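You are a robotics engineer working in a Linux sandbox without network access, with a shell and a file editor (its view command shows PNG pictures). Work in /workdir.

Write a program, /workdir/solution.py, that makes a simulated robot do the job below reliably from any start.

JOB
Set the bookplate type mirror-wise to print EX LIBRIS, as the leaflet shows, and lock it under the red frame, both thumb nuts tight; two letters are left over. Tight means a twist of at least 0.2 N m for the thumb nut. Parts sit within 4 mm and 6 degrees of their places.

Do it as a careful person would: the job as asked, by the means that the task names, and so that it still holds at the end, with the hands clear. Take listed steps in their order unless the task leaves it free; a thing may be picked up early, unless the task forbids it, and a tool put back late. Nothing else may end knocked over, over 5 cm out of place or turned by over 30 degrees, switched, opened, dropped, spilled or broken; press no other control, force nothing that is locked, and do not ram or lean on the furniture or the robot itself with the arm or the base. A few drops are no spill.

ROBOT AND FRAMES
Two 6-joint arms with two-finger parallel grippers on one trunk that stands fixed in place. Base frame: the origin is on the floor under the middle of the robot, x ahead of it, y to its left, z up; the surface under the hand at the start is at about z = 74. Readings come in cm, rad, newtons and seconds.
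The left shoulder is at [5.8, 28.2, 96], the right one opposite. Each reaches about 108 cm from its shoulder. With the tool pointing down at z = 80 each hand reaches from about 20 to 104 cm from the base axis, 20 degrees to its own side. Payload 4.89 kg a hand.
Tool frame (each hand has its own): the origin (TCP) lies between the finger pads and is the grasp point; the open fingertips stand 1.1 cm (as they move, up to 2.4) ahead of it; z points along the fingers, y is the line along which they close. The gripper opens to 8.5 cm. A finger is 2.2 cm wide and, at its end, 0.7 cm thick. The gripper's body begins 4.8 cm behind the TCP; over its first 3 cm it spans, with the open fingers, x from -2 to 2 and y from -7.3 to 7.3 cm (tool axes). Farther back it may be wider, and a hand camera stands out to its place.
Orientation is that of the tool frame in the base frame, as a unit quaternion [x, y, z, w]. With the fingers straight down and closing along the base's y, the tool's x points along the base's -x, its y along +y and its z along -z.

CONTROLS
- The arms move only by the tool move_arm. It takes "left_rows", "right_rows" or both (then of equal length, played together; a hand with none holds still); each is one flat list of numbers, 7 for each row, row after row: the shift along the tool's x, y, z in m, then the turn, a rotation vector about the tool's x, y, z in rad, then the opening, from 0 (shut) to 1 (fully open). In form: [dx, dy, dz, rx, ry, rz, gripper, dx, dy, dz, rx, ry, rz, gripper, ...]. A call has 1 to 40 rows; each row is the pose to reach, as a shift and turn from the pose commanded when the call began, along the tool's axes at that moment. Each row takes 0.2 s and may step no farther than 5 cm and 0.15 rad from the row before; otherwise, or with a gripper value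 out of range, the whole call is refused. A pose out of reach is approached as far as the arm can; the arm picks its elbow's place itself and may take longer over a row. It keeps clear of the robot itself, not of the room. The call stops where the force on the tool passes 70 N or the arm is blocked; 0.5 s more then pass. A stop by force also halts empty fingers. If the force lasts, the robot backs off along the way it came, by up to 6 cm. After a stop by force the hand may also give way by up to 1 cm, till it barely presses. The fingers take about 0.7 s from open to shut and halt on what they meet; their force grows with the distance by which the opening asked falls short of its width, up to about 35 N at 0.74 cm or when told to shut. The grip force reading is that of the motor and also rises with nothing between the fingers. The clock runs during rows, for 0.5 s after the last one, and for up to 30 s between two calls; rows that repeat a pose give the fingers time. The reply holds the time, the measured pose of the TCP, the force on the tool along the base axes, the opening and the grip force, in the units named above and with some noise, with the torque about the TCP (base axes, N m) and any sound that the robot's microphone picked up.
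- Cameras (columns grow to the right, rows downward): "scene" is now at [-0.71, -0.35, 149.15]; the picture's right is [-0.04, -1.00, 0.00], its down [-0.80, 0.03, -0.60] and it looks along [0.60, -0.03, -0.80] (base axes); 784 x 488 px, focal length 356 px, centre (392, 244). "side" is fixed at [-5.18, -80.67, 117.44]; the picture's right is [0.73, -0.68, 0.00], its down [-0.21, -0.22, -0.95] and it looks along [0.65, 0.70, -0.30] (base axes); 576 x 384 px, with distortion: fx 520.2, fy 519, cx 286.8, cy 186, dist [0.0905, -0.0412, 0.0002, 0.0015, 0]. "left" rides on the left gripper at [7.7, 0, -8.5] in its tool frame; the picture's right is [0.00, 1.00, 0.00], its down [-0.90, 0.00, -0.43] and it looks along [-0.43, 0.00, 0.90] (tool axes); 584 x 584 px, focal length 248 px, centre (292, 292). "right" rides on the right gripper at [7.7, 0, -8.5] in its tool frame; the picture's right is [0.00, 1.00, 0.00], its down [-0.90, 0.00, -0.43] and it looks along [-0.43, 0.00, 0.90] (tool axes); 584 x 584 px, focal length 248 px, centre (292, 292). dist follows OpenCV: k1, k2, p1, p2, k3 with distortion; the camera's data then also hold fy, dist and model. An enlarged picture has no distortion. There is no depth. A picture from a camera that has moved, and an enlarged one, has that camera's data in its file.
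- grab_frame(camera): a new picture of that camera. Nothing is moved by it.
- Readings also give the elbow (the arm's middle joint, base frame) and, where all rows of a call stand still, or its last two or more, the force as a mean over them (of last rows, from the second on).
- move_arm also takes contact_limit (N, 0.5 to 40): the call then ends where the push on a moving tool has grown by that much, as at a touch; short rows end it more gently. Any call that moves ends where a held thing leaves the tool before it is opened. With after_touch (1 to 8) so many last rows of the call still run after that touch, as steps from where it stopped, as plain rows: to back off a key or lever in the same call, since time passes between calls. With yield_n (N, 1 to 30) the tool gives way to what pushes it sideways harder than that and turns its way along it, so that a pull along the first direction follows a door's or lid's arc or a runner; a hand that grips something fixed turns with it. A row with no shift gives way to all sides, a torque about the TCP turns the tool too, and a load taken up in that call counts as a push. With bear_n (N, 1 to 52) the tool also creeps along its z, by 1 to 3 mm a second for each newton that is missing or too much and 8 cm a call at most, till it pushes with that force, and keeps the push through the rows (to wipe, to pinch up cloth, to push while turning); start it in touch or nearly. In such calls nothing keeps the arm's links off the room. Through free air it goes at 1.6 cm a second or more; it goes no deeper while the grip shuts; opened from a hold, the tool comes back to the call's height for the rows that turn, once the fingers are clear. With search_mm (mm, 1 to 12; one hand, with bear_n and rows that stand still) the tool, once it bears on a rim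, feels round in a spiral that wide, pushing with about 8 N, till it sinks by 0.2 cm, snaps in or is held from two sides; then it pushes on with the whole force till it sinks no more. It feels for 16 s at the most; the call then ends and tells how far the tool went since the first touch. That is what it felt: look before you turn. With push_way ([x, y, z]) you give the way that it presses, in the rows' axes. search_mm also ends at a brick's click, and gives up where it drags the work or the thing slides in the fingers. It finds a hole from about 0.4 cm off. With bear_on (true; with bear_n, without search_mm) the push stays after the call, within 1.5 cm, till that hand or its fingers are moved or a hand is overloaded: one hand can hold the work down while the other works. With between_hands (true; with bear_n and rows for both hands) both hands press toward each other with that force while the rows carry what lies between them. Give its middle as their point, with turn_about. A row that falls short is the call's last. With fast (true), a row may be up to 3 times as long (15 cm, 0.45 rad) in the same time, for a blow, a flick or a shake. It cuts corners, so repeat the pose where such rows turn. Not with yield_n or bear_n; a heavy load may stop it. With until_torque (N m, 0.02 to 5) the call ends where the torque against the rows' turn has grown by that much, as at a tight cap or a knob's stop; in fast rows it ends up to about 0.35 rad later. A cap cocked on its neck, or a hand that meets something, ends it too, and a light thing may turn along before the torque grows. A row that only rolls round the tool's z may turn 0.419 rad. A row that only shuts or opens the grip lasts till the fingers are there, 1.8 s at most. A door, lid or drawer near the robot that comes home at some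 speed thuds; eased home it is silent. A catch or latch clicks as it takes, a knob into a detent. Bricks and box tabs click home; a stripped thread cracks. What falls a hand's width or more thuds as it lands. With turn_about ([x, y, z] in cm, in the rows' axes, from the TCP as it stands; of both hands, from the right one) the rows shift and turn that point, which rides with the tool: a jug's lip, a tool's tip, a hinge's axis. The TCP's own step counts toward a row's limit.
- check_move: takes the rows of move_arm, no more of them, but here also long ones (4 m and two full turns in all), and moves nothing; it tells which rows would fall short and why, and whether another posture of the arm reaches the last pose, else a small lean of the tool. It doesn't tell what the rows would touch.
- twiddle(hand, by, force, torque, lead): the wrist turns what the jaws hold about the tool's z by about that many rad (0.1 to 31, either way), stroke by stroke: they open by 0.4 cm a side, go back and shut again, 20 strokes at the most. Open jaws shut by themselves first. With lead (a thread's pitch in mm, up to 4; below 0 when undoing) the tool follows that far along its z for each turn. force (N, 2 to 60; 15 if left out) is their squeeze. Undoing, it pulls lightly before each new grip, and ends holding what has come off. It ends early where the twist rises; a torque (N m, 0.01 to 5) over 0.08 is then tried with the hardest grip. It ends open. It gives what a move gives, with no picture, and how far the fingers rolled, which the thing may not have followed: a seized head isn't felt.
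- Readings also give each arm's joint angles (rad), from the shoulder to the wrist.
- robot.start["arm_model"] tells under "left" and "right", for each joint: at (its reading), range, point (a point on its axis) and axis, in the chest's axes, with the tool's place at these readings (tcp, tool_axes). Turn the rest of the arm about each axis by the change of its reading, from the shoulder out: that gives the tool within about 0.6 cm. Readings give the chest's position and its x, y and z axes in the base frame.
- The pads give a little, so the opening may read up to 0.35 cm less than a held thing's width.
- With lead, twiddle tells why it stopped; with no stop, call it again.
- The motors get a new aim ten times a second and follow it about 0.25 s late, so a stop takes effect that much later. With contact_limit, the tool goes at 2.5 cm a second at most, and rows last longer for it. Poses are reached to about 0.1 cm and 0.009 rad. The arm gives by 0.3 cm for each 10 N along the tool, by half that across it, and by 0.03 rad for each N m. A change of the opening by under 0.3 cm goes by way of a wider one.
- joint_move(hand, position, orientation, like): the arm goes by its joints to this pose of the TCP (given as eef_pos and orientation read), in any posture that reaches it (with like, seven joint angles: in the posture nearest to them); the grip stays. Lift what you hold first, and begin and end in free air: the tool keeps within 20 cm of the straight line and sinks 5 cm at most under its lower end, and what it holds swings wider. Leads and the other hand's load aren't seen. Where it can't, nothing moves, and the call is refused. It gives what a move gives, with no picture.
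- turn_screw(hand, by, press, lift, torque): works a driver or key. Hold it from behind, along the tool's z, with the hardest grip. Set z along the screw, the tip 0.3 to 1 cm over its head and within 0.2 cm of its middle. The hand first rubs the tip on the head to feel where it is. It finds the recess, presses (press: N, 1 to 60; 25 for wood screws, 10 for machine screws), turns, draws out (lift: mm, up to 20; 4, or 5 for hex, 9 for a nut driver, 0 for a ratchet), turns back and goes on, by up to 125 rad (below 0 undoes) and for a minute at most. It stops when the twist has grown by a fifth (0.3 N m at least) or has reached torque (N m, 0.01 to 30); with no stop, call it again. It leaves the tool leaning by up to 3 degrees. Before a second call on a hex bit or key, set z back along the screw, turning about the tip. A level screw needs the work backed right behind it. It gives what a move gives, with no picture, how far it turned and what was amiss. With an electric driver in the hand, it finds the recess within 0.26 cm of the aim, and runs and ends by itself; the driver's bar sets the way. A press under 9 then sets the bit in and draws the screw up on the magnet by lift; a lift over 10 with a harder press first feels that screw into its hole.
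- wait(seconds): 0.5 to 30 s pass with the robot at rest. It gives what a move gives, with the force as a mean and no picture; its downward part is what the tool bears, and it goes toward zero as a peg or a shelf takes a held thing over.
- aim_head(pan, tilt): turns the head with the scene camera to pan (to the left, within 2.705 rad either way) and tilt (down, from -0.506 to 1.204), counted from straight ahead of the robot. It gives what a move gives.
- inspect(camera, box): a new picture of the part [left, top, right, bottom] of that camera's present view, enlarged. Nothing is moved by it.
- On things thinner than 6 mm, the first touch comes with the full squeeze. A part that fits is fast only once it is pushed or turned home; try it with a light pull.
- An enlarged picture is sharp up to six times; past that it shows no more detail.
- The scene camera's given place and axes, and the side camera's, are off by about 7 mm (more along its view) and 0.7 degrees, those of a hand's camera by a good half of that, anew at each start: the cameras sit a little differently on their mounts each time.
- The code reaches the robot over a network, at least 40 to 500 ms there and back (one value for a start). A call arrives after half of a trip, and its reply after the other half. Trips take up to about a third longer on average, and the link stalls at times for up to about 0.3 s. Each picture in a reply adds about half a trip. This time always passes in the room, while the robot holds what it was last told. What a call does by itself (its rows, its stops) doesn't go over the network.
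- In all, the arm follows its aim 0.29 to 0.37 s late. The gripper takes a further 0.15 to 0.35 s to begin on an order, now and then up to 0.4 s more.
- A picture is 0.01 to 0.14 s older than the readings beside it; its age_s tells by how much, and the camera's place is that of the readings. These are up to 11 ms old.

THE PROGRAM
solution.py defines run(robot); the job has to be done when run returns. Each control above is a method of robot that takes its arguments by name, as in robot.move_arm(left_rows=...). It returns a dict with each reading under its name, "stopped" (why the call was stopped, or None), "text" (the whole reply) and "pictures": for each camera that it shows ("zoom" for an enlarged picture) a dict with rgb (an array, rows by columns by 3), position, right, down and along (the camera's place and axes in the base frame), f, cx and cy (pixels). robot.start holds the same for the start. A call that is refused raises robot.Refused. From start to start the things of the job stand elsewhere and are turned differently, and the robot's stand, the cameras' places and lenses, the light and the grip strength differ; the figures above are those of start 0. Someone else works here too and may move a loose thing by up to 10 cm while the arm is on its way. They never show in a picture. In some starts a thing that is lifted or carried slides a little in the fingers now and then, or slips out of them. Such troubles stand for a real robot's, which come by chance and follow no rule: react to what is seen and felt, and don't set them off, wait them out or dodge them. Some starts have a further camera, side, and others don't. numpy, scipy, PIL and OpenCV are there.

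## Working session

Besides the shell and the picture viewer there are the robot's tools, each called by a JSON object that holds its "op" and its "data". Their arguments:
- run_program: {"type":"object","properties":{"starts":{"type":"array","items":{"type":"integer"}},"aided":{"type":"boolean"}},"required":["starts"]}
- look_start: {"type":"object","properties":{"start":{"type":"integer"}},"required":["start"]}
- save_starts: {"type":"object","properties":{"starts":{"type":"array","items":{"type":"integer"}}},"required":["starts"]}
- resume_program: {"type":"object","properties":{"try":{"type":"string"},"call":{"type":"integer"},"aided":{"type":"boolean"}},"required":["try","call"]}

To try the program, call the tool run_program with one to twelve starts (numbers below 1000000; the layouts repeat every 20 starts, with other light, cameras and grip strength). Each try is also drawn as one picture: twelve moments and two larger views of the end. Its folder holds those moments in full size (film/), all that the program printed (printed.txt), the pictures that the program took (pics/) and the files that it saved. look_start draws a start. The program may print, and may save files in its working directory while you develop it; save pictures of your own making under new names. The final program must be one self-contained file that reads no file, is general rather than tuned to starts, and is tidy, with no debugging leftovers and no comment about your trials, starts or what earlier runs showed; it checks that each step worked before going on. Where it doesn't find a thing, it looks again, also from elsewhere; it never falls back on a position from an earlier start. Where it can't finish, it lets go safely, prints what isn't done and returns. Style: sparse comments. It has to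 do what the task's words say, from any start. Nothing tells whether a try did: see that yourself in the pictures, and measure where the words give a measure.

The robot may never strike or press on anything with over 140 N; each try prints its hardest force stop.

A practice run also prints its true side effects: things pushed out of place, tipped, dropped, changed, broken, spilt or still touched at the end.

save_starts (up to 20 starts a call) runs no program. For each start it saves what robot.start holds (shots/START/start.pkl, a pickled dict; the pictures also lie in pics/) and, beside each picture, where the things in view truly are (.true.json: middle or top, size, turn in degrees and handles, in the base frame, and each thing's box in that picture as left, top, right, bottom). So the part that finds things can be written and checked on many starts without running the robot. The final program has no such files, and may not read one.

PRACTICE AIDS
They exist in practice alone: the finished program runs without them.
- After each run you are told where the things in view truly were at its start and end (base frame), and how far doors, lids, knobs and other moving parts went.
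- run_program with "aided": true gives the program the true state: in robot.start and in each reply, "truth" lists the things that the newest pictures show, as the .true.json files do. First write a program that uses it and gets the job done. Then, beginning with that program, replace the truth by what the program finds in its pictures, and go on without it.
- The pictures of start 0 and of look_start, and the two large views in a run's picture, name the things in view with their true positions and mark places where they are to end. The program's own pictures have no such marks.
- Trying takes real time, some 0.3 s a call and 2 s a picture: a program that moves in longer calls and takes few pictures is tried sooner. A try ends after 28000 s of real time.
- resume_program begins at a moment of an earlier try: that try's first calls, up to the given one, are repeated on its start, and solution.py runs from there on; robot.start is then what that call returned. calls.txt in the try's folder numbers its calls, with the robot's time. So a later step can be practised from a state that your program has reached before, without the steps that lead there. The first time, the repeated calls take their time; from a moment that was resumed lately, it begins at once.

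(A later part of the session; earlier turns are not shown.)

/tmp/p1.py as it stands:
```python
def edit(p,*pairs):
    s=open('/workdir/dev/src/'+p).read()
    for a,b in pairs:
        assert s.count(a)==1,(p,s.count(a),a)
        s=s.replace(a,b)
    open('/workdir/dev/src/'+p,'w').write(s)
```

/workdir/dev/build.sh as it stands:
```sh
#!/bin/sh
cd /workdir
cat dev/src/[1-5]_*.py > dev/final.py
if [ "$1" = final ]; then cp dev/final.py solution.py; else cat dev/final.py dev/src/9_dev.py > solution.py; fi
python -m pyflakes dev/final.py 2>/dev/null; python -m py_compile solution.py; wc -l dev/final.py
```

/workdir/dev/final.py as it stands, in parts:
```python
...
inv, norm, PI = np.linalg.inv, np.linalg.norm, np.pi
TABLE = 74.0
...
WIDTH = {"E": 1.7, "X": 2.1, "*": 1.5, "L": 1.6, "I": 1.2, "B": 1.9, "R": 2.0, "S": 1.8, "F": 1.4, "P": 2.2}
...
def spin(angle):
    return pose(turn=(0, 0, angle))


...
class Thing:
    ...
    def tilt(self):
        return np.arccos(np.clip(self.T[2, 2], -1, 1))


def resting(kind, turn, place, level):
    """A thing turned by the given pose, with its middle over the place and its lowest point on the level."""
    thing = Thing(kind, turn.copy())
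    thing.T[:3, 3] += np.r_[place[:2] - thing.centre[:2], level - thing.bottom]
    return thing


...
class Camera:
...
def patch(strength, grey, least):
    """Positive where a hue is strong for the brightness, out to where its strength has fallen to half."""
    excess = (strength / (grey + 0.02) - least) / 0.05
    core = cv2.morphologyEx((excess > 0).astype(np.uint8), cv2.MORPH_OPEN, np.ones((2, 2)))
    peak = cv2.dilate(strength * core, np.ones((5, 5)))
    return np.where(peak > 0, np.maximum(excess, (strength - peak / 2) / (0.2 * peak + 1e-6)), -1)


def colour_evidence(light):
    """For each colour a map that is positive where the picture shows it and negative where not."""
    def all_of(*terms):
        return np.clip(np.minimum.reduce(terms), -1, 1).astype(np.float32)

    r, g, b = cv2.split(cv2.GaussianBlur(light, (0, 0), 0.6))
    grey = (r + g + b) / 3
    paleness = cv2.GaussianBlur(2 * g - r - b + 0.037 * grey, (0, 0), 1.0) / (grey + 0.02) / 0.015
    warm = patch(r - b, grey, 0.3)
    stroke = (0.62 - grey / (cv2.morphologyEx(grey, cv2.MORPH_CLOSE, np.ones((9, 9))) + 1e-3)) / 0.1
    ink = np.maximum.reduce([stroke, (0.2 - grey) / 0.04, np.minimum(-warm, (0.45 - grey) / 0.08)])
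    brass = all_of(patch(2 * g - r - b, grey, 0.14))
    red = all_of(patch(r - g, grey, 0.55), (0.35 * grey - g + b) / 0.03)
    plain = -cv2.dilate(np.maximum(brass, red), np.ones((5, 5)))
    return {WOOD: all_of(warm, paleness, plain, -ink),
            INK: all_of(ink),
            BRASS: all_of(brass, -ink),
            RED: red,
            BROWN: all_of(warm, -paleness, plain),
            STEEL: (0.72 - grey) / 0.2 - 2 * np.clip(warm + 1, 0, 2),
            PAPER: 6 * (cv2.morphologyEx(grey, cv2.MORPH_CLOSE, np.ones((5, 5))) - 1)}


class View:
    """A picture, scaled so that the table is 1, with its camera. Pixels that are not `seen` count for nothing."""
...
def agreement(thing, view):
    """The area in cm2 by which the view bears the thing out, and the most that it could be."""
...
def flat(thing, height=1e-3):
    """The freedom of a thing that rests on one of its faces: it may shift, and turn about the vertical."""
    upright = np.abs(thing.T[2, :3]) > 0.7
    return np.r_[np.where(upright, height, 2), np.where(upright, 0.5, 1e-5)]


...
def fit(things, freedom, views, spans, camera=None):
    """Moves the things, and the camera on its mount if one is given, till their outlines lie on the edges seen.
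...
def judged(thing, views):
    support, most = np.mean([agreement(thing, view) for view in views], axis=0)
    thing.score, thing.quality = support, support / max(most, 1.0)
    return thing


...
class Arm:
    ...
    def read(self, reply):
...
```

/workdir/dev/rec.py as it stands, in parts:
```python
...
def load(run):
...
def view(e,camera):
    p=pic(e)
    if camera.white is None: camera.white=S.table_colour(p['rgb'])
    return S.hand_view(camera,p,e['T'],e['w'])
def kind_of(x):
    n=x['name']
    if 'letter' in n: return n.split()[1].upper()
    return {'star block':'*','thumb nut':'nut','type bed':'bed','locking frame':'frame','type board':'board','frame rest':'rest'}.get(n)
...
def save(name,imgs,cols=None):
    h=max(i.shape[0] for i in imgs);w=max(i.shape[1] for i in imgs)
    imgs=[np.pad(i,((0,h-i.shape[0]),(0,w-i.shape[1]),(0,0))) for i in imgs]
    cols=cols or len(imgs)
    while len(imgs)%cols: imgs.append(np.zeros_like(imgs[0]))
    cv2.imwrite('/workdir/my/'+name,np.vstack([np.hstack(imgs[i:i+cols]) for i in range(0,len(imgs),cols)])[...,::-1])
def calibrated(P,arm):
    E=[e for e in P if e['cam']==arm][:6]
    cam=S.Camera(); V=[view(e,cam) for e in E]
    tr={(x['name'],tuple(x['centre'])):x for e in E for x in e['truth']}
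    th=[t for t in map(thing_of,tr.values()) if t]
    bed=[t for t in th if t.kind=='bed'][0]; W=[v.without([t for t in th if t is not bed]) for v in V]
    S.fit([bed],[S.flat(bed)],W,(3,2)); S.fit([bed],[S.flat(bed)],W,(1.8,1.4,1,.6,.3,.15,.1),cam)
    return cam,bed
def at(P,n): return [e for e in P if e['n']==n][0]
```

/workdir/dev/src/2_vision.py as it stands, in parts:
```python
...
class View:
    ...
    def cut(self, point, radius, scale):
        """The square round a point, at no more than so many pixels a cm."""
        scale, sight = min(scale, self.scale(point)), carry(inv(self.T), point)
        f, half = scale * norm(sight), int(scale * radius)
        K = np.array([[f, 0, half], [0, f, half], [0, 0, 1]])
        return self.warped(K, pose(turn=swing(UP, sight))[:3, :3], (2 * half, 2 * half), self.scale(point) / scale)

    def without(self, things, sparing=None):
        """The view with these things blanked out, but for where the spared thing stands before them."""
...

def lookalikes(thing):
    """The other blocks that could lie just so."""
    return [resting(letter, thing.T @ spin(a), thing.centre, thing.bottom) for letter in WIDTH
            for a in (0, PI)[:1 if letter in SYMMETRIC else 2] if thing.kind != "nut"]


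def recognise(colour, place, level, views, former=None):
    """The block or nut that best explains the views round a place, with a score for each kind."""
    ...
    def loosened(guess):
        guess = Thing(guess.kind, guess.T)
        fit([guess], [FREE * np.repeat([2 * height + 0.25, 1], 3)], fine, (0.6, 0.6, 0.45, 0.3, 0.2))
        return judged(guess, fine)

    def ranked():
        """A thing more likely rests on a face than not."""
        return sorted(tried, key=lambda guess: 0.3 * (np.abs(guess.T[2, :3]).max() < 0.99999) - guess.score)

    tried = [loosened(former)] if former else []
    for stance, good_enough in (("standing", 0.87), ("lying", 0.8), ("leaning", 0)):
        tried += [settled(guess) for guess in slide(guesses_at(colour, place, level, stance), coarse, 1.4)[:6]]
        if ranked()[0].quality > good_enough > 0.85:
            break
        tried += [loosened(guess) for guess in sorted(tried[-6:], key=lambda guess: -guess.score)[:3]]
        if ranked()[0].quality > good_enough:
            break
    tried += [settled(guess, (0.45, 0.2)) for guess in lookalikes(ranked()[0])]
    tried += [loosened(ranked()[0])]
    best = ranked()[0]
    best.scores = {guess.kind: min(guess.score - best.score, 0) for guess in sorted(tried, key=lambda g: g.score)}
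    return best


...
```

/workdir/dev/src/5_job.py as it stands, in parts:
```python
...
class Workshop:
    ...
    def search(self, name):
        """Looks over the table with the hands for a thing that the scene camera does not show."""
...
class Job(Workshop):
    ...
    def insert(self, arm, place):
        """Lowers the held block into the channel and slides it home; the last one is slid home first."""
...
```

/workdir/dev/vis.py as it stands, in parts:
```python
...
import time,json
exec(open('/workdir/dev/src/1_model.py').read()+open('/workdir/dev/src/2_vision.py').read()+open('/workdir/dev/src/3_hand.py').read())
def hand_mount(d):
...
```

View /workdir/my/a2.png

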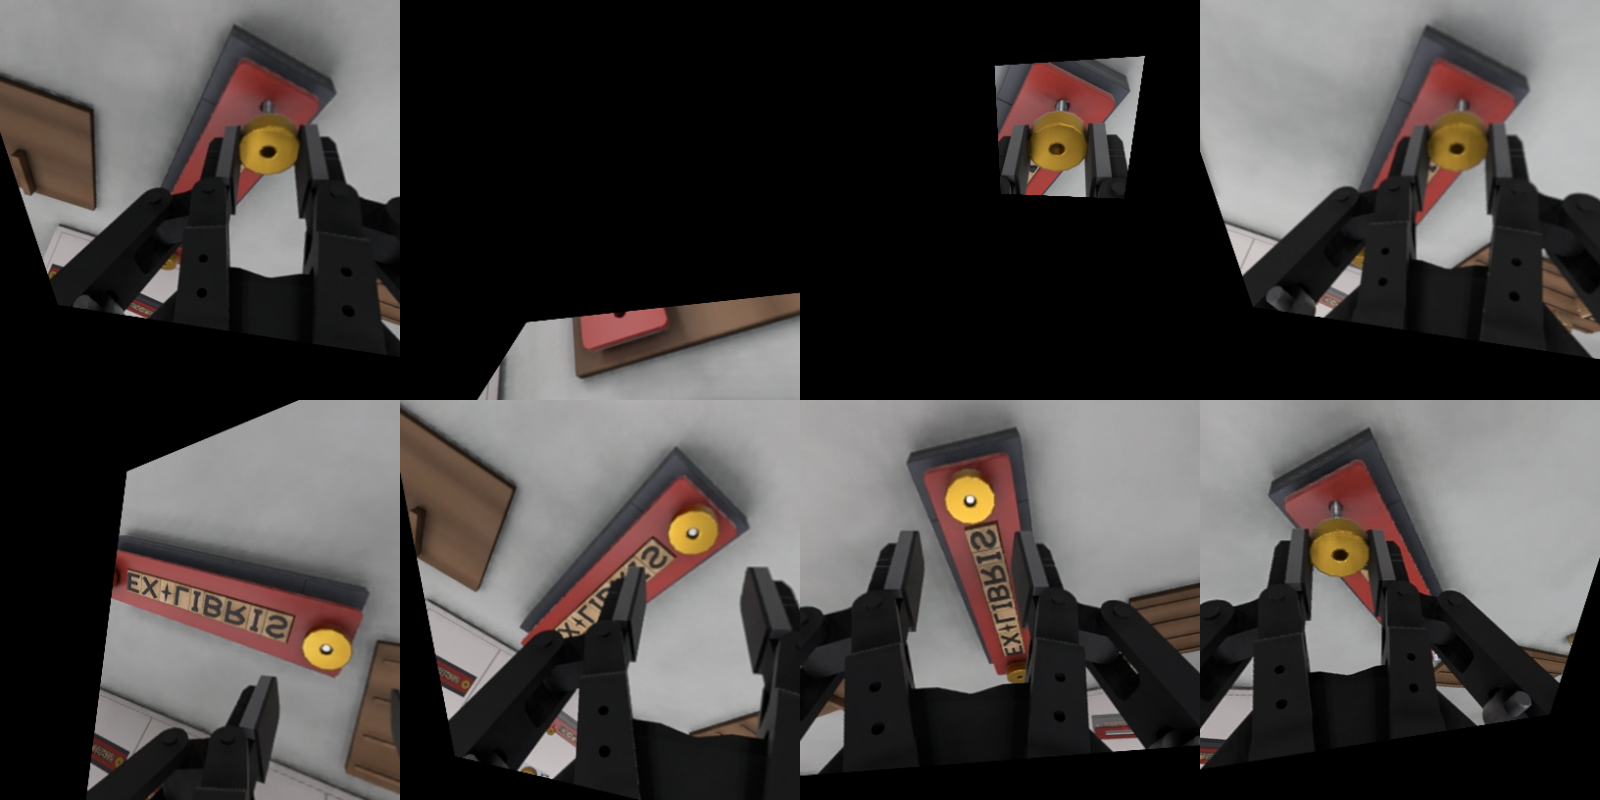

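```bash
cd /workdir; export OMP_NUM_THREADS=1 OPENBLAS_NUM_THREADS=1; cat > /tmp/a3.py <<'E'
import sys; sys.path.insert(0,'/workdir/dev')
from rec import *
import os
ims=[]
for run,n in (('010_start76',316),):
    st,R,P=load(run); e=at(P,n); cam,bed=calibrated(P,e['cam']); v=view(e,cam)
    r,g,b=cv2.split(cv2.GaussianBlur(v.light,(0,0),.6)); y=(r+g+b)/3
    m=(r-2*g+b)/(y+.02)
    ims+=[np.clip(v.light*170,0,255).astype(np.uint8), cv2.applyColorMap(np.clip(m/0.6*255,0,255).astype(np.uint8),cv2.COLORMAP_JET)[...,::-1]]
    print(np.percentile(m[m>0.15],[1,10,50,90]))
# false positives: max of the measure outside the frame in all scene tiles and hand views
for run in sorted(os.listdir('runs')):
    if run<'010': continue
    st,R,P=load(run); cams={a:calibrated(P,a)[0] for a in('left','right')}
    o=[]
    for e in P[::3]:
        if e['cam']=='scene' or not e['truth']: continue
        if any(kind_of(x)=='frame' for x in e['truth']): continue
        v=view(e,cams[e['cam']]); r,g,b=cv2.split(cv2.GaussianBlur(v.light,(0,0),.6)); y=(r+g+b)/3
        m=((r-2*g+b)/(y+.02))[(v.seen>.9)&(y>.15)]
        o.append(np.percentile(m,[90,99]))
    print(run,np.percentile(o,[50,90],axis=0).ravel())
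save('a3.png',ims)
E
python /tmp/a3.py
```

```text
[0.15 0.21 0.66 0.88]Traceback (most recent call last):
  File "/tmp/a3.py", line 22, in <module>
    print(run,np.percentile(o,[50,90],axis=0).ravel())
              ~~~~~~~~~~~~~^^^^^^^^^^^^^^^^^^
    return _quantile_unchecked(
        a, q, axis, out, overwrite_input, method, keepdims, weights)
    return _ureduce(a,
                    func=_quantile_ureduce_func,
    ...<5 lines>...
                    overwrite_input=overwrite_input,
                    method=method)
    r = func(a, **kwargs)
    result = _quantile(arr,
                       quantiles=q,
    ...<2 lines>...
                       out=out,
                       weights=wgt)
    slices_having_nans = np.isnan(arr[-1, ...])
                                  ~~~^^^^^^^^^
IndexError: index -1 is out of bounds for axis 0 with size 0
```

View /workdir/my/a3.png

```text
The path /workdir/my/a3.png does not exist. Please provide a valid path.
```

```bash
cd /workdir; export OMP_NUM_THREADS=1 OPENBLAS_NUM_THREADS=1; cat > /tmp/a3.py <<'E'
import sys; sys.path.insert(0,'/workdir/dev')
from rec import *
import os
ims=[]
for run,n in (('010_start76',316),('010_start76',20),('010_start73',100),('010_start70',130)):
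    st,R,P=load(run); e=min((e for e in P if e['cam']!='scene'),key=lambda e:abs(e['n']-n)); cam,bed=calibrated(P,e['cam']); v=view(e,cam)
    r,g,b=cv2.split(cv2.GaussianBlur(v.light,(0,0),.6)); y=(r+g+b)/3
    m=(r-2*g+b)/(y+.02)
    ims+=[cv2.resize(x,(400,400)) for x in (np.clip(v.light*170,0,255).astype(np.uint8), cv2.applyColorMap(np.clip(m/0.5*255,0,255).astype(np.uint8),cv2.COLORMAP_JET)[...,::-1])]
save('a3.png',ims,4)
E
python /tmp/a3.py
```

```text
(no output)
```

View /workdir/my/a3.png

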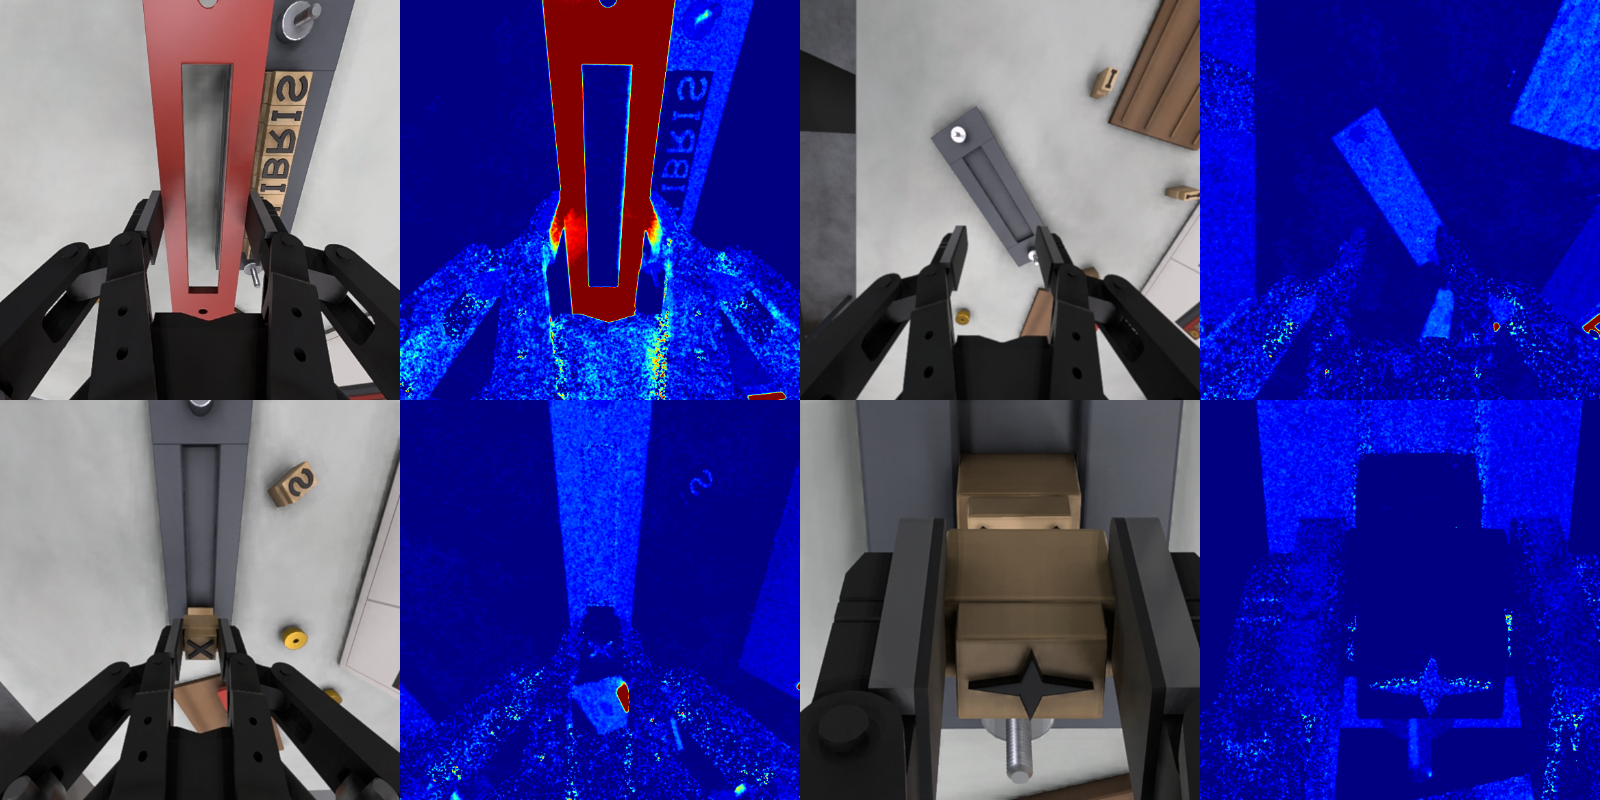

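```bash
cd /workdir; export OMP_NUM_THREADS=1 OPENBLAS_NUM_THREADS=1; python - <<'E'
exec(open('/tmp/p1.py').read())
edit('2_vision.py',("    red = all_of(patch(r - g, grey, 0.55), (0.35 * grey - g + b) / 0.03)\n","    red = all_of(patch(r + b - 2 * g, grey, 0.27), (r - b - 0.05) / 0.02)\n"))
E
cp dev/final.py /tmp/final_old.py; dev/build.sh
cat > /tmp/a4.py <<'E'
import sys; sys.path.insert(0,'/workdir/dev')
from rec import *
spec=importlib.util.spec_from_file_location("O","/tmp/final_old.py"); O=importlib.util.module_from_spec(spec); spec.loader.exec_module(O)
C=pickle.load(open('/tmp/framecrops.pkl','rb'))
for M in (O,S):
    Q=[];E=[]
    for run,n,light,seen,T,K,TT in C:
        v=M.View(M.Camera(),T,K,light.astype(np.float32),seen.astype(np.float32)); t=M.Thing('frame',TT.copy())
        if M.agreement(t,v)[1]<40: continue
        M.fit([t],[M.flat(t,.02)],[v],(.6,.35,.2)); Q.append(M.judged(t,[v]).quality); E.append(norm(t.T[:2,3]-TT[:2,3]))
    print(len(Q),np.percentile(Q,[0,1,3,10,25,50,90]),np.percentile(E,[50,90,99]))
E
python /tmp/a4.py; grep -n "exam\|TROUBLE\|pick\|put_aside" runs/010_start69/dev.txt | sed -n 25,75p | cut -c1-190
```

```text
1567 dev/final.py
161 [0.2  0.35 0.39 0.53 0.65 0.93 0.97] [0.07 0.13 0.22]
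161 [0.37 0.39 0.42 0.56 0.69 0.93 0.95] [0.06 0.13 0.2 ]
111: 456   exam1 #238 0.96 I@[84.74 35.58 74.6 ] tilt90 yaw115.8 q0.96 | true i bloc err[ 0.04 -0.02  0.  ] tilt90 yaw34.0
112: 456   > pick #238 l I@[84.74 35.58 74.6 ] tilt90 yaw115.8 q0.96  
113: 463    exam2 #242 0.96 I@[84.74 35.57 74.64] tilt90 yaw97.5 q0.97 | true i bloc err[ 0.04 -0.03  0.04] tilt90 yaw34.0
116: 473    > put_aside #248 l
123: 496   exam1 #261 0.94 I@[52.52  5.11 74.61] tilt89 yaw-71.5 q0.94 | true i bloc err[0.02 0.01 0.01] tilt90 yaw-23.0
124: 496   > pick #261 l I@[52.52  5.11 74.61] tilt89 yaw-71.5 q0.94  
125: 503    exam2 #265 0.92 R@[52.56  5.11 74.2 ] tilt88 yaw-13.2 q0.92 | true i bloc err[ 0.06  0.01 -0.4 ] tilt90 yaw-23.0
128: 517    > put_aside #272 l
133: 532   exam1 #281 0.95 I@[51.86  5.31 74.58] tilt90 yaw-100.5 q0.95 | true i bloc err[ 0.06  0.01 -0.02] tilt90 yaw-22.0
134: 532   > pick #281 l I@[51.86  5.31 74.58] tilt90 yaw-100.5 q0.95  
135: 540    exam2 #285 0.93 X@[51.88  5.31 74.13] tilt89 yaw-27.0 q0.93 | true i bloc err[ 0.08  0.01 -0.47] tilt90 yaw-22.0
138: 555    > put_aside #293 l
143: 570   exam1 #302 0.95 I@[51.53  5.4  74.58] tilt90 yaw-110.0 q0.95 | true i bloc err[ 0.03 -0.   -0.02] tilt90 yaw-22.0
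144: 570   > pick #302 l I@[51.53  5.4  74.58] tilt90 yaw-110.0 q0.95  
145: 577    exam2 #306 0.91 X@[51.57  5.43 74.11] tilt89 yaw51.7 q0.91 | true i bloc err[ 0.07  0.03 -0.49] tilt90 yaw-22.0
148: 592    > put_aside #314 l
153: 602   exam1 #321 0.96 *@[52.71  5.13 74.3 ] tilt89 yaw15.6 q0.96 | true i bloc err[ 0.01 -0.07 -0.3 ] tilt90 yaw-21.0
154: 602   > pick #321 l *@[52.71  5.13 74.3 ] tilt89 yaw15.6 q0.96  
155: 608    exam2 #325 0.95 I@[52.68  5.14 74.59] tilt89 yaw-58.6 q0.97 | true i bloc err[-0.02 -0.06 -0.01] tilt90 yaw-21.0
158: 619    > put_aside #330 l
163: 638   exam1 #340 0.92 I@[52.51  4.96 75.44] tilt0 yaw157.6 q0.92 | true i bloc err[ 0.01 -0.04  0.04] tilt0 yaw-23.0
164: 638   > pick #340 l I@[52.51  4.96 75.44] tilt0 yaw157.6 q0.92  
165: 644    exam2 #344 0.91 I@[52.5   4.98 75.52] tilt0 yaw157.4 q0.91 | true i bloc err[-0.   -0.02  0.12] tilt0 yaw-23.0
177: 682   exam1 #367 0.93 S@[79.02 -8.94 75.44] tilt0 yaw123.2 q0.93 | true s bloc err[ 0.02 -0.04  0.04] tilt0 yaw-57.0
178: 682   > pick #367 l S@[79.02 -8.94 75.44] tilt0 yaw123.2 q0.93  
179: 688    exam2 #371 0.91 S@[79.01 -8.92 75.5 ] tilt0 yaw123.1 q0.91 | true s bloc err[ 0.01 -0.02  0.1 ] tilt0 yaw-57.0
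191: 738   exam1 #397 0.95 frame@[ 73.12 -40.57  76.45] tilt2 yaw-82.1 q0.95 | true lockin err[ 0.02 -0.17  0.15] tilt0 yaw-82.0
192: 738   > pick #397 r frame@[ 73.12 -40.57  76.45] tilt2 yaw-82.1 q0.95  
193: 744    exam2 #401 0.95 frame@[ 73.12 -40.51  76.48] tilt1 yaw-82.2 q0.96 | true lockin err[ 0.02 -0.11  0.18] tilt0 yaw-82.0
201: 777   exam1 #422 0.96 frame@[ 59.5  -12.    77.75] tilt1 yaw-126.1 q0.96 | true lockin err[-0.   -0.    0.15] tilt0 yaw54.0
204: 781   exam1 #425 0.92 nut@[ 73.06 -14.97  74.68] tilt11 yaw-13.8 q0.92 | true thumb  err[ 0.06  0.03 -0.02] tilt0 yaw-27.0
205: 781   > pick #425 r nut@[ 73.06 -14.97  74.68] tilt11 yaw-13.8 q0.92  
206: 787    exam2 #429 0.86 nut@[ 72.97 -15.03  74.75] tilt0 yaw7.9 q0.94 | true thumb  err[-0.03 -0.03  0.05] tilt0 yaw-27.0
226: 996   exam1 #463 0.89 nut@[ 47.91 -29.65  74.76] tilt0 yaw3.2 q0.89 | true thumb  err[0.01 0.05 0.06] tilt0 yaw170.0
227: 996   > pick #463 r nut@[ 47.91 -29.65  74.76] tilt0 yaw3.2 q0.89  
228:1000    exam2 #466 0.88 nut@[ 47.93 -29.64  74.73] tilt0 yaw2.0 q0.89 | true thumb  err[0.03 0.06 0.03] tilt0 yaw170.0
```

```bash
cd /workdir; export OMP_NUM_THREADS=1 OPENBLAS_NUM_THREADS=1; python - <<'E'
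exec(open('/tmp/p1.py').read())
edit('2_vision.py',
('''    def ranked():
        """A thing more likely rests on a face than not."""
        return sorted(tried, key=lambda guess: 0.3 * (np.abs(guess.T[2, :3]).max() < 0.99999) - guess.score)
''','''    def merit(guess):
        """A thing more likely rests on a face than not, and it neither floats nor is sunk."""
        flatness = np.abs(guess.T[2, :3]).max()
        floor = level if flatness > 0.99 else np.clip(guess.bottom, TABLE, level)
        return guess.score - 0.3 * (flatness < 0.99999) - 2.5 * np.clip(abs(guess.bottom - floor) - 0.2, 0, 0.5)

    def leader():
        return max(tried, key=merit)
'''),
("        if ranked()[0].quality > good_enough > 0.85:","        if leader().quality > good_enough > 0.85:"),
("        if ranked()[0].quality > good_enough:","        if leader().quality > good_enough:"),
('''lookalikes(ranked()[0])]
    tried += [loosened(ranked()[0])]
    best = ranked()[0]
    best.scores = {guess.kind: min(guess.score - best.score, 0) for guess in sorted(tried, key=lambda g: g.score)}
''','''lookalikes(leader(), level)]
    tried += [loosened(leader())]
    best = leader()
    best.scores = {guess.kind: merit(guess) - merit(best) for guess in sorted(tried, key=merit)}
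'''),
('''def lookalikes(thing):
    """The other blocks that could lie just so."""
    return [resting(letter, thing.T @ spin(a), thing.centre, thing.bottom) for letter in WIDTH
''','''def lookalikes(thing, level):
    """The other blocks that could lie just so."""
    floor = level if abs(thing.T[2, 0]) > 0.99 else thing.bottom
    return [resting(letter, thing.T @ spin(a), thing.centre, floor) for letter in WIDTH
'''))
E
dev/build.sh
cat > /tmp/f1.py <<'E'
import sys,os,re; sys.path.insert(0,'/workdir/dev')
from rec import *
out=[]
for run in sorted(os.listdir('runs')):
    if run<'009': continue
    L=[l for l in open(f'runs/{run}/dev.txt') if ' exam' in l and 'frame' not in l]
    groups=[]
    for l in L:
        k,n=map(int,re.search(r'exam(\d) #(\d+)',l).groups()); m=re.search(r'@\[(.*?)\]',l); c=np.array(m.group(1).split(),float); tt=re.search(r'\] tilt(\d+) yaw\S+$',l.strip())
        if k==1: groups.append([])
        groups[-1].append((n,c,int(tt.group(1)) if tt else 0))
    groups=[g for g in groups if g[0][2]>3]
    if not groups: continue
    st,R,P=load(run); cb={a:calibrated(P,a) for a in('left','right')}
    for g in groups:
        V=[]
        for n,c,tt in g:
            e=at(P,n); x=min((x for x in e['truth'] if 'block' in x['name'] or 'nut' in x['name']),key=lambda x:norm(np.array(x['centre'])-c))
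            oth=[t for t in map(thing_of,[y for y in e['truth'] if y is not x]) if t and t.kind!='bed']
            v=view(e,cb[e['cam']][0]).without(oth).cut(c,6,24)
            V.append((v.T,v.K,v.light,v.seen))
        out.append((run,g[0][0],x,V))
    print(run,len(out),flush=True)
pickle.dump(out,open('/tmp/lying.pkl','wb'))
E
python /tmp/f1.py | tail -1
cat > /tmp/f2.py <<'E'
import sys; sys.path.insert(0,'/workdir/dev')
from rec import *
if sys.argv[1]=='old':
    spec=importlib.util.spec_from_file_location("O","/tmp/final_old.py"); S=importlib.util.module_from_spec(spec); spec.loader.exec_module(S)
for run,n,x,V in pickle.load(open('/tmp/lying.pkl','rb')):
    V=[S.View(S.Camera(),*v) for v in V]; k=kind_of(x); c=np.array(x['centre']); foot=x['foot_top_z'][0]
    level=min((74,74.8,75.4,76.1,77.9),key=lambda z:abs(z-foot)); t=None; s=''
    for i in range(len(V)):
        t=S.recognise(S.BRASS if k=='nut' else S.WOOD,c+(.2,-.2,0) if t is None else t.centre,level,V[:i+1],t)
        s+=' | %s t%d e%.2f q%.2f'%(t.kind,np.degrees(t.tilt),norm(t.centre-c),t.quality)
    print(run[4:],n,k,x['tilt'],foot,s,flush=True)
E
(python /tmp/f2.py old > /tmp/f2old.txt &  python /tmp/f2.py new > /tmp/f2new.txt; wait); paste -d'\n' /tmp/f2old.txt /tmp/f2new.txt | awk 'NR%2==1{a=$0} NR%2==0{if(a!=$0){print "old " a; print "new " $0} else print "    " a}'
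```

```text
1573 dev/final.py
010_start74 74
old start40 222 I 90 74.0  | I t90 e0.14 q0.97 | B t94 e0.41 q0.93
new start40 222 I 90 74.0  | I t90 e0.14 q0.97 | I t92 e0.12 q0.96
old start40 238 I 90 74.0  | I t90 e0.03 q0.96 | I t93 e0.16 q0.95
new start40 238 I 90 74.0  | I t90 e0.03 q0.96 | I t93 e0.15 q0.95
old start40 254 I 90 74.0  | I t90 e0.11 q0.95 | B t94 e0.48 q0.92
new start40 254 I 90 74.0  | I t90 e0.11 q0.95 | I t93 e0.14 q0.96
old start40 269 I 90 74.0  | I t90 e0.08 q0.95 | B t96 e0.47 q0.93
new start40 269 I 90 74.0  | I t90 e0.08 q0.95 | I t93 e0.12 q0.95
    start40 284 I 90 74.0  | I t90 e0.10 q0.95 | I t93 e0.13 q0.96
old start40 299 I 90 74.0  | I t90 e0.06 q0.95 | I t93 e0.10 q0.94
new start40 299 I 90 74.0  | I t90 e0.06 q0.95 | I t93 e0.09 q0.94
old start40 314 I 90 74.0  | I t90 e0.07 q0.95 | B t96 e0.51 q0.93
new start40 314 I 90 74.0  | I t90 e0.07 q0.95 | I t94 e0.15 q0.95
    start40 329 I 90 74.0  | I t90 e0.11 q0.96 | I t93 e0.17 q0.95
old start40 344 I 90 74.0  | I t90 e0.12 q0.95 | I t95 e0.18 q0.96
new start40 344 I 90 74.0  | I t90 e0.12 q0.95 | I t95 e0.18 q0.95
    start40 359 I 90 74.0  | I t90 e0.13 q0.96 | I t93 e0.14 q0.95
    start40 374 I 90 74.0  | I t90 e0.03 q0.95 | I t90 e0.01 q0.86
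    start41 275 E 34 75.4  | E t33 e0.14 q0.94 | E t34 e0.11 q0.94
old start44 372 nut 90 73.5  | nut t93 e0.35 q0.82 | nut t93 e0.21 q0.88
new start44 372 nut 90 73.5  | nut t90 e0.11 q0.66 | nut t93 e0.23 q0.87
old start45 92 * 90 74.0  | L t92 e0.47 q0.96 | L t90 e0.13 q0.89
new start45 92 * 90 74.0  | L t90 e0.12 q0.90 | L t90 e0.13 q0.89
old start45 109 * 90 74.0  | L t92 e0.88 q0.95 | * t89 e0.18 q0.93
new start45 109 * 90 74.0  | * t179 e0.14 q0.97 | * t178 e0.06 q0.94
old start45 243 I 90 74.0  | I t90 e0.12 q0.95 | L t90 e0.18 q0.88
new start45 243 I 90 74.0  | I t90 e0.12 q0.95 | F t91 e0.13 q0.88
    start45 261 I 90 74.0  | I t89 e0.12 q0.95 | I t89 e0.11 q0.96
    start45 277 I 90 74.0  | I t89 e0.13 q0.95 | I t89 e0.14 q0.96
    start45 289 I 90 74.0  | I t89 e0.13 q0.95 | I t88 e0.11 q0.94
    start48 269 I 22 74.0  | I t21 e0.20 q0.89 | I t21 e0.05 q0.89
    start52 65 X 90 74.0  | X t90 e0.04 q0.96 | X t90 e0.03 q0.83
    start52 105 X 65 75.4  | P t89 e0.77 q0.84 | P t103 e0.41 q0.79
    start52 125 X 180 74.0  | X t180 e0.09 q0.98 | X t179 e0.04 q0.97
    start52 144 X 90 74.0  | X t89 e0.06 q0.93 | X t88 e0.09 q0.94
    start52 165 X 90 74.0  | X t89 e0.07 q0.93 | X t89 e0.09 q0.94
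    start52 182 X 90 74.0  | X t89 e0.05 q0.93 | X t89 e0.09 q0.94
    start52 202 X 90 74.0  | X t89 e0.09 q0.93 | X t88 e0.16 q0.94
    start52 377 B 90 74.0  | I t20 e2.06 q-0.44 | I t13 e2.58 q0.90
    start52 390 B 90 74.0  | B t90 e0.03 q0.96
    start52 400 B 90 74.0  | B t89 e0.04 q0.96
    start52 410 B 90 74.0  | B t89 e0.03 q0.95
    start52 420 B 90 74.0  | B t89 e0.03 q0.95
old start52 430 B 90 74.0  | B t89 e0.04 q0.95
new start52 430 B 90 74.0  | B t89 e0.03 q0.95
old start52 440 B 90 74.0  | E t89 e0.12 q0.96
new start52 440 B 90 74.0  | B t89 e0.04 q0.95
    start52 450 B 90 74.0  | B t90 e0.04 q0.95
    start52 460 B 90 74.0  | B t89 e0.04 q0.95
old start52 470 B 90 74.0  | B t90 e0.02 q0.96
new start52 470 B 90 74.0  | B t90 e0.03 q0.96
    start58 219 I 90 74.0  | I t90 e0.03 q0.94 | I t91 e0.06 q0.94
old start58 236 I 90 74.0  | I t90 e0.07 q0.94 | B t94 e0.50 q0.92
new start58 236 I 90 74.0  | I t90 e0.07 q0.94 | I t92 e0.13 q0.95
old start58 251 I 90 74.0  | I t90 e0.04 q0.94 | B t94 e0.51 q0.93
new start58 251 I 90 74.0  | I t90 e0.04 q0.94 | I t92 e0.13 q0.96
old start58 267 I 90 74.0  | I t90 e0.03 q0.95 | R t93 e0.63 q0.91
new start58 267 I 90 74.0  | I t90 e0.03 q0.95 | I t93 e0.19 q0.96
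old start58 284 I 90 74.0  | I t90 e0.06 q0.95 | B t95 e0.53 q0.92
new start58 284 I 90 74.0  | I t90 e0.06 q0.95 | I t91 e0.14 q0.95
    start58 300 I 90 74.0  | I t90 e0.04 q0.95 | I t90 e0.04 q0.84
old start58 344 S 90 74.0  | R t96 e1.16 q0.93 | S t90 e0.05 q0.97
new start58 344 S 90 74.0  | E t90 e0.05 q0.95 | S t90 e0.05 q0.96
old start58 361 S 90 74.0  | R t97 e1.35 q0.94 | S t90 e0.06 q0.94
new start58 361 S 90 74.0  | E t89 e0.05 q0.94 | S t90 e0.06 q0.94
old start41 124 L 90 74.0  | X t94 e0.17 q0.97 | L t90 e0.06 q0.88
new start41 124 L 90 74.0  | * t90 e0.09 q0.96 | L t90 e0.06 q0.88
old start41 226 R 90 74.0  | P t90 e0.10 q0.95 | P t90 e0.20 q0.94
new start41 226 R 90 74.0  | P t90 e0.10 q0.95 | X t90 e0.17 q0.95
old start44 129 * 90 74.0  | E t91 e0.31 q0.85 | E t90 e0.15 q0.89
new start44 129 * 90 74.0  | E t91 e0.24 q0.85 | E t90 e0.16 q0.88
old start44 149 * 90 74.0  | E t88 e0.24 q0.90 | E t87 e0.82 q0.77
new start44 149 * 90 74.0  | E t88 e0.16 q0.90 | * t89 e0.02 q0.90
old start44 435 nut 90 73.5  | nut t93 e0.24 q0.85 | nut t93 e0.05 q0.87
new start44 435 nut 90 73.5  | nut t90 e0.10 q0.71 | nut t90 e0.08 q0.82
old start52 70 X 90 74.0  | X t90 e0.03 q0.96 | X t92 e0.06 q0.88
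new start52 70 X 90 74.0  | X t90 e0.03 q0.96 | X t91 e0.06 q0.88
    start52 201 B 20 74.0  | B t20 e0.10 q0.88 | B t20 e0.05 q0.88
old start52 249 R 90 74.0  | X t90 e0.47 q0.94 | R t89 e0.09 q0.91
new start52 249 R 90 74.0  | R t89 e0.09 q0.93 | R t88 e0.08 q0.92
old start52 273 R 90 74.0  | X t89 e0.53 q0.95 | R t88 e0.08 q0.93
new start52 273 R 90 74.0  | R t89 e0.08 q0.92 | R t88 e0.08 q0.93
old start52 294 R 90 74.0  | X t90 e0.51 q0.95 | R t89 e0.03 q0.93
new start52 294 R 90 74.0  | R t89 e0.04 q0.92 | R t88 e0.04 q0.93
old start52 317 R 90 74.0  | X t90 e0.53 q0.95 | R t89 e0.11 q0.92
new start52 317 R 90 74.0  | R t89 e0.06 q0.94 | R t88 e0.09 q0.93
old start52 340 R 90 74.0  | X t90 e0.50 q0.95 | R t89 e0.08 q0.93
new start52 340 R 90 74.0  | R t89 e0.06 q0.93 | R t88 e0.06 q0.94
    start52 426 S 90 74.0  | S t89 e0.06 q0.93 | S t86 e0.12 q0.90
    start63 123 L 90 74.0  | E t90 e0.04 q0.96 | L t90 e0.04 q0.90
old start63 236 R 90 74.0  | X t89 e0.03 q0.96 | X t89 e0.02 q0.96
new start63 236 R 90 74.0  | X t89 e0.03 q0.96 | X t89 e0.03 q0.95
    start66 94 X 90 74.0  | R t89 e0.08 q0.96 | X t89 e0.09 q0.97
    start66 111 X 90 74.0  | X t89 e0.11 q0.96 | X t90 e0.11 q0.96
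    start69 225 I 90 74.0  | I t90 e0.08 q0.97
    start69 227 I 90 74.0  | E t0 e2.85 q0.00
    start69 238 I 90 74.0  | I t89 e0.06 q0.97 | I t89 e0.06 q0.97
old start69 261 I 90 74.0  | I t89 e0.04 q0.94 | R t87 e0.41 q0.93
new start69 261 I 90 74.0  | I t89 e0.04 q0.94 | F t89 e0.10 q0.94
old start69 281 I 90 74.0  | I t89 e0.07 q0.96 | X t89 e0.47 q0.94
new start69 281 I 90 74.0  | I t89 e0.07 q0.96 | F t89 e0.12 q0.94
old start69 302 I 90 74.0  | I t89 e0.04 q0.96 | X t88 e0.49 q0.93
new start69 302 I 90 74.0  | I t89 e0.04 q0.96 | I t90 e0.08 q0.95
    start69 321 I 90 74.0  | I t89 e0.07 q0.96 | I t89 e0.07 q0.96
old start71 65 E 90 74.0  | E t90 e0.09 q0.95 | X t91 e0.22 q0.93
new start71 65 E 90 74.0  | E t90 e0.09 q0.95 | E t90 e0.08 q0.95
    start71 268 L 18 74.0  | L t18 e0.09 q0.94 | L t18 e0.02 q0.93
old start73 257 B 90 74.0  | R t90 e0.71 q0.92 | B t92 e0.14 q0.81
new start73 257 B 90 74.0  | B t90 e0.11 q0.91 | B t93 e0.08 q0.82
old start74 98 * 90 74.0  | L t89 e0.10 q0.95 | L t89 e0.07 q0.95
new start74 98 * 90 74.0  | L t89 e0.10 q0.95 | L t89 e0.08 q0.95
old start74 117 * 90 74.0  | * t89 e0.03 q0.94 | R t88 e0.17 q0.91
new start74 117 * 90 74.0  | * t89 e0.03 q0.94 | * t89 e0.08 q0.95
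```

```bash
cd /workdir; export OMP_NUM_THREADS=1 OPENBLAS_NUM_THREADS=1; cat > /tmp/g1.py <<'E'
import sys,os,re; sys.path.insert(0,'/workdir/dev')
from rec import *
for run in sorted(os.listdir('runs')):
    if run<'009': continue
    l=[l for l in open(f'runs/{run}/dev.txt') if ' found ' in l][0]
    fr,bk=map(float,re.search(r'front (\S+) back (\S+)',l).groups())
    st,R=pickle.load(open(f'runs/{run}/rec.pkl','rb'))
    X=[x for n,k,r in R for x in r.get('truth') or []]
    xs=[x['centre'][0] for x in X if 'block' in x['name'] or 'nut' in x['name']]
    x0=[x['centre'][0] for x in st['truth'] if 'block' in x['name'] or 'nut' in x['name']]
    names={x['name']:x['centre'] for x in X if not kind_of(x)}
    print(run,fr,bk,'b-f %.1f'%(bk-fr),'max x %.1f (%.1f) start %.1f'%(max(xs),max(xs)-fr,max(x0)-fr),'min %.1f'%(min(xs)-fr),{k:v[:2] for k,v in names.items()})
E
python /tmp/g1.py | cut -c1-260; grep -n "found" runs/010_start70/dev.txt | cut -c1-420
```

```text
009_start40 25.5 89.9 b-f 64.4 max x 72.5 (47.0) start 47.0 min 15.9 {'bookplate leaflet': [83.8, -13.4], 'chalk packet': [98.0, -58.5], 'eraser packet': [98.0, -58.5]}
009_start41 32.5 99.5 b-f 67.0 max x 86.4 (53.9) start 53.9 min 17.3 {'bookplate leaflet': [93.5, -2.2]}
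009_start44 25.0 88.7 b-f 63.7 max x 75.3 (50.3) start 50.3 min 11.4 {'bookplate leaflet': [82.8, -7.3], 'chalk packet': [98.0, -53.5], 'eraser packet': [98.0, -53.5]}
009_start45 25.0 88.7 b-f 63.7 max x 74.8 (49.8) start 49.8 min 17.6 {'bookplate leaflet': [82.3, -3.7], 'drawing pin packet': [98.0, 37.5], 'chalk packet': [98.0, -53.5], 'eraser packet': [98.0, -53.5], 'staple packet': [98.0, -53.5]}
009_start48 27.5 94.7 b-f 67.2 max x 80.3 (52.8) start 52.8 min 15.1 {'bookplate leaflet': [89.5, 7.3], 'drawing pin packet': [103.0, 52.5], 'paper clip packet': [103.0, 52.5], 'chalk packet': [103.0, -38.5], 'eraser packet': [103.0, -38.5]}
009_start52 33.0 99.5 b-f 66.5 max x 84.6 (51.6) start 51.6 min 9.8 {'bookplate leaflet': [92.5, -5.7], 'drawing pin packet': [108.0, 37.5]}
009_start58 28.0 94.7 b-f 66.7 max x 79.6 (51.6) start 51.6 min 17.2 {'bookplate leaflet': [88.7, -0.3], 'chalk packet': [103.0, -43.5], 'eraser packet': [103.0, -43.5]}
009_start59 37.5 104.3 b-f 66.8 max x 90.2 (52.7) start 52.6 min 9.9 {'bookplate leaflet': [98.3, -2.3], 'chalk packet': [113.0, -43.5], 'eraser packet': [113.0, -43.5]}
010_start41 32.5 99.5 b-f 67.0 max x 86.4 (53.9) start 53.9 min 17.9 {'bookplate leaflet': [93.5, -2.2], 'drawing pin packet': [108.0, 42.5], 'paper clip packet': [108.0, 42.5], 'rubber band packet': [108.0, 42.5], 'chalk packet': [108.0, -48.5], 'eraser packe
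010_start44 25.0 88.7 b-f 63.7 max x 75.3 (50.3) start 50.3 min 11.4 {'bookplate leaflet': [82.8, -7.3], 'chalk packet': [98.0, -53.5], 'eraser packet': [98.0, -53.5]}
010_start52 33.0 99.5 b-f 66.5 max x 84.6 (51.6) start 51.6 min 17.5 {'bookplate leaflet': [93.5, -5.3], 'drawing pin packet': [108.0, 37.5], 'chalk packet': [108.0, -53.5], 'eraser packet': [108.0, -53.5], 'staple packet': [108.0, -53.5]}
010_start63 25.5 89.9 b-f 64.4 max x 80.1 (54.6) start 54.6 min 12.4 {'bookplate leaflet': [84.0, -0.1], 'drawing pin packet': [98.0, 42.5], 'paper clip packet': [98.0, 42.5], 'chalk packet': [98.0, -48.5], 'eraser packet': [98.0, -48.5], 'staple packet': [98.
010_start66 28.0 94.7 b-f 66.7 max x 77.3 (49.3) start 49.3 min 19.6 {'bookplate leaflet': [88.9, -13.1], 'chalk packet': [103.0, -58.5], 'eraser packet': [103.0, -58.5]}
010_start69 32.5 99.5 b-f 67.0 max x 84.7 (52.2) start 50.0 min 15.4 {'bookplate leaflet': [93.5, -17.3], 'price tag packet': [106.0, 44.5], 'drawing pin packet': [108.0, 32.5], 'index card packet': [106.0, 44.5], 'envelope packet': [106.0, 44.5], 'chalk packe
010_start70 25.0 91.1 b-f 66.1 max x 82.4 (57.4) start 57.4 min 17.2 {'bookplate leaflet': [83.8, -18.6], 'drawing pin packet': [98.0, 32.5], 'paper clip packet': [98.0, 32.5], 'rubber band packet': [98.0, 32.5], 'price tag packet': [96.0, 44.5], 'index card p
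010_start71 25.0 89.9 b-f 64.9 max x 73.4 (48.4) start 48.4 min 12.8 {'bookplate leaflet': [83.2, 5.0], 'chalk packet': [98.0, -38.5], 'eraser packet': [98.0, -38.5], 'staple packet': [98.0, -38.5]}
010_start73 28.0 93.5 b-f 65.5 max x 80.3 (52.3) start 52.3 min 17.5 {'bookplate leaflet': [87.7, 3.3], 'drawing pin packet': [103.0, 47.5], 'paper clip packet': [103.0, 47.5], 'chalk packet': [103.0, -43.5], 'eraser packet': [103.0, -43.5]}
010_start74 25.0 89.9 b-f 64.9 max x 76.7 (51.7) start 51.7 min 15.3 {'bookplate leaflet': [83.9, -5.9], 'drawing pin packet': [98.0, 42.5], 'paper clip packet': [98.0, 42.5], 'chalk packet': [98.0, -48.5], 'eraser packet': [98.0, -48.5], 'staple packet': [98.
010_start75 25.0 88.7 b-f 63.7 max x 72.3 (47.3) start 47.3 min 16.3 {'bookplate leaflet': [81.9, -5.3], 'chalk packet': [98.0, -48.5], 'eraser packet': [98.0, -48.5]}
010_start76 28.0 94.7 b-f 66.7 max x 79.1 (51.1) start 51.1 min 14.9 {'bookplate leaflet': [88.4, -8.1], 'drawing pin packet': [103.0, 37.5], 'paper clip packet': [103.0, 37.5], 'chalk packet': [103.0, -53.5], 'eraser packet': [103.0, -53.5]}
4:  90  found bed(61,-15,0|0.00) frame(65,-43,0|0.93) board(61,16,0|0.76) rest(63,-43,0|0.71) I(91,39,89|0.84) P(65,21,0|0.84) *(73,14,0|0.91) R(45,38,0|0.88) X(43,25,0|0.88) L(75,20,0|0.89) S(49,-20,0|0.80) F(58,19,0|0.83) I(82,27,0|0.88) B(42,17,0|0.76) I(49,19,0|0.77) E(42,-1,0|0.75) nut(51,-33,0|0.88) nut(43,-12,0|0.86) front 25.0 back 91.1
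14: 160  found bed(61,-15,0|0.00) frame(65,-43,0|0.92) board(61,16,0|0.76) rest(63,-43,0|0.71) I(91,39,89|0.84) P(65,21,0|0.84) *(73,14,0|0.91) R(45,38,0|0.88) X(43,25,0|0.88) L(75,20,0|0.89) S(49,-20,0|0.80) F(58,19,0|0.83) I(82,27,0|0.88) B(42,17,0|0.76) I(49,19,0|0.77) nut(51,-33,0|0.88) nut(43,-12,0|0.86) E(46,-6,0|0.74) front 25.0 back 91.1
66: 371  found bed(61,-15,0|0.84) frame(65,-43,0|0.92) board(61,16,0|0.76) rest(63,-43,0|0.71) I(91,39,89|0.84) P(65,21,0|0.84) R(45,38,0|0.88) S(49,-20,0|0.80) F(58,19,0|0.83) I(82,27,0|0.88) B(42,17,0|0.76) I(49,19,0|0.77) nut(51,-33,0|0.88) nut(43,-12,0|0.86) L(74,17,0|0.90) front 25.0 back 91.1
79: 435  found bed(61,-15,0|0.84) frame(65,-43,0|0.92) board(61,16,0|0.76) rest(63,-43,0|0.71) I(91,39,89|0.84) P(65,21,0|0.84) R(45,38,0|0.88) S(49,-20,0|0.80) F(58,19,0|0.83) I(82,27,0|0.88) B(42,17,0|0.76) I(49,19,0|0.77) nut(51,-33,0|0.88) nut(43,-12,0|0.86) L(42,2,0|0.90) front 25.0 back 91.1
141: 683  found bed(61,-15,0|0.85) frame(65,-43,0|0.92) board(61,16,0|0.76) rest(63,-43,0|0.71) P(65,21,0|0.84) S(49,-20,0|0.80) F(58,19,0|0.83) I(49,19,0|0.77) nut(51,-33,0|0.88) nut(43,-12,0|0.86) front 25.0 back 91.1
```

```bash
cd /workdir; sed -n 158,176p runs/010_start66/dev.txt | cut -c1-250; ls runs/010_start66/pics | tail -5; sed -n 138,150p runs/010_start76/dev.txt | cut -c1-250; grep -n "slipped" -B3 runs/0{08,09,10}*/dev.txt | grep -i "frame" | cut -c1-200
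```

```text
 617   feel12 short 0.03 [-0.03 -0.06  0.03] F [-0.6, 0.3, 0.2] 
 623   check_bed #347 bed[0.01 0.   0.  ][-0.   -0.   -0.13]|0.80
 623   check_line #348 E+0.01+0.02-1|0.83 X+0.01-0.03+0|0.89 *+0.01-0.02+0|0.94 L+0.01-0.01+0|0.89 I+0.02+0.01+0|0.88 B+0.02-0.03+0|0.80 R+0.02-0.05+0|0.74 I+0.02-0.05+0|0.78 S-0.07-0.03+0|0.73
 623  > lay_frame #348
 637   exam1 #353 0.92 frame@[ 70.93 -41.15  76.78] tilt0 yaw-95.6 q0.92 | true lockin err[0.03 0.25 0.48] tilt0 yaw-96.0
 637   > pick #353 r frame@[ 70.93 -41.15  76.78] tilt0 yaw-95.6 q0.92  
 643    exam2 #357 0.95 frame@[ 70.88 -41.52  76.49] tilt1 yaw-95.7 q0.96 | true lockin err[-0.02 -0.12  0.19] tilt0 yaw-96.0
 649    feel6 short -0.17 [-0.1  -0.22 -0.17] F [0.1, -0.4, -0.1] 
 654    align [-0.02 -0.02  0.03] 0.45
 661   STOP move_arm stopped in row 18 (right hand): the held thing left the tool; the commanded pose is now the measured one
 661  TROUBLE a part slipped out of the fingers
 661   > survey #366
 666  found bed(59,-8,0|0.80) frame(55,-13,0|0.79) board(67,17,0|0.80) rest(68,-41,0|0.82) P(70,21,0|0.76) F(63,19,0|0.83) nut(53,-41,0|0.87) nut(57,-33,0|0.88) front 28.0 back 94.7
 666  > lay_frame #374
 678   exam1 #377 0.82 frame@[ 56.52 -14.18  74.35] tilt2 yaw-26.7 q0.82 | true lockin err[0.02 0.02 0.05] tilt0 yaw-27.0
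 678   > pick #377 r frame@[ 56.52 -14.18  74.35] tilt2 yaw-26.7 q0.82  
 678  TROUBLE there is no way to grip a part
 678   > survey #377
 684  found bed(59,-8,0|0.80) frame(55,-13,0|0.79) board(67,17,0|0.80) rest(68,-41,0|0.82) P(70,21,0|0.76) F(63,19,0|0.83) nut(53,-41,0|0.87) nut(57,-33,0|0.88) front 28.0 back 94.7
542_zoom.png
543_zoom.json
543_zoom.png
546_zoom.json
546_zoom.png
 552   feel12 short 0.05 [ 0.05 -0.05  0.05] F [-2.7, 4.2, 0.9] 
 559   check_bed #296 bed[-0.03 -0.    0.  ][ 0.   -0.    0.04]|0.83
 559   check_line #297 E+0.01+0.03+2|0.53 X+0.03+0.04-0|0.78 *+0.02+0.02+0|0.87 L+0.03+0.04-1|0.82 I+0.02+0.04+0|0.77 B+0.02-0.01-1|0.67 R+0.02-0.01-0|0.73 I+0.02-0.01-1|0.80 S+0.01+0.01-0|0.77
 559  > lay_frame #297
 571   exam1 #301 0.95 frame@[ 71.22 -32.05  76.72] tilt1 yaw-87.7 q0.95 | true lockin err[-0.08  0.35  0.42] tilt0 yaw-88.0
 571   > pick #301 r frame@[ 71.22 -32.05  76.72] tilt1 yaw-87.7 q0.95  
 577    exam2 #305 0.96 frame@[ 71.23 -32.44  76.42] tilt1 yaw-87.7 q0.96 | true lockin err[-0.07 -0.04  0.12] tilt0 yaw-88.0
 583    feel6 short -0.01 [ 0.06  0.   -0.01] F [-0.1, 0.7, -1.0] 
 588    align [-0.04  0.02 -0.01] 0.23
 595  TROUBLE the part in the fingers cannot be made out
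 595  > put_aside #316 r
 595  TROUBLE there is no room to put a part down
 595  > put_aside #316 r
```

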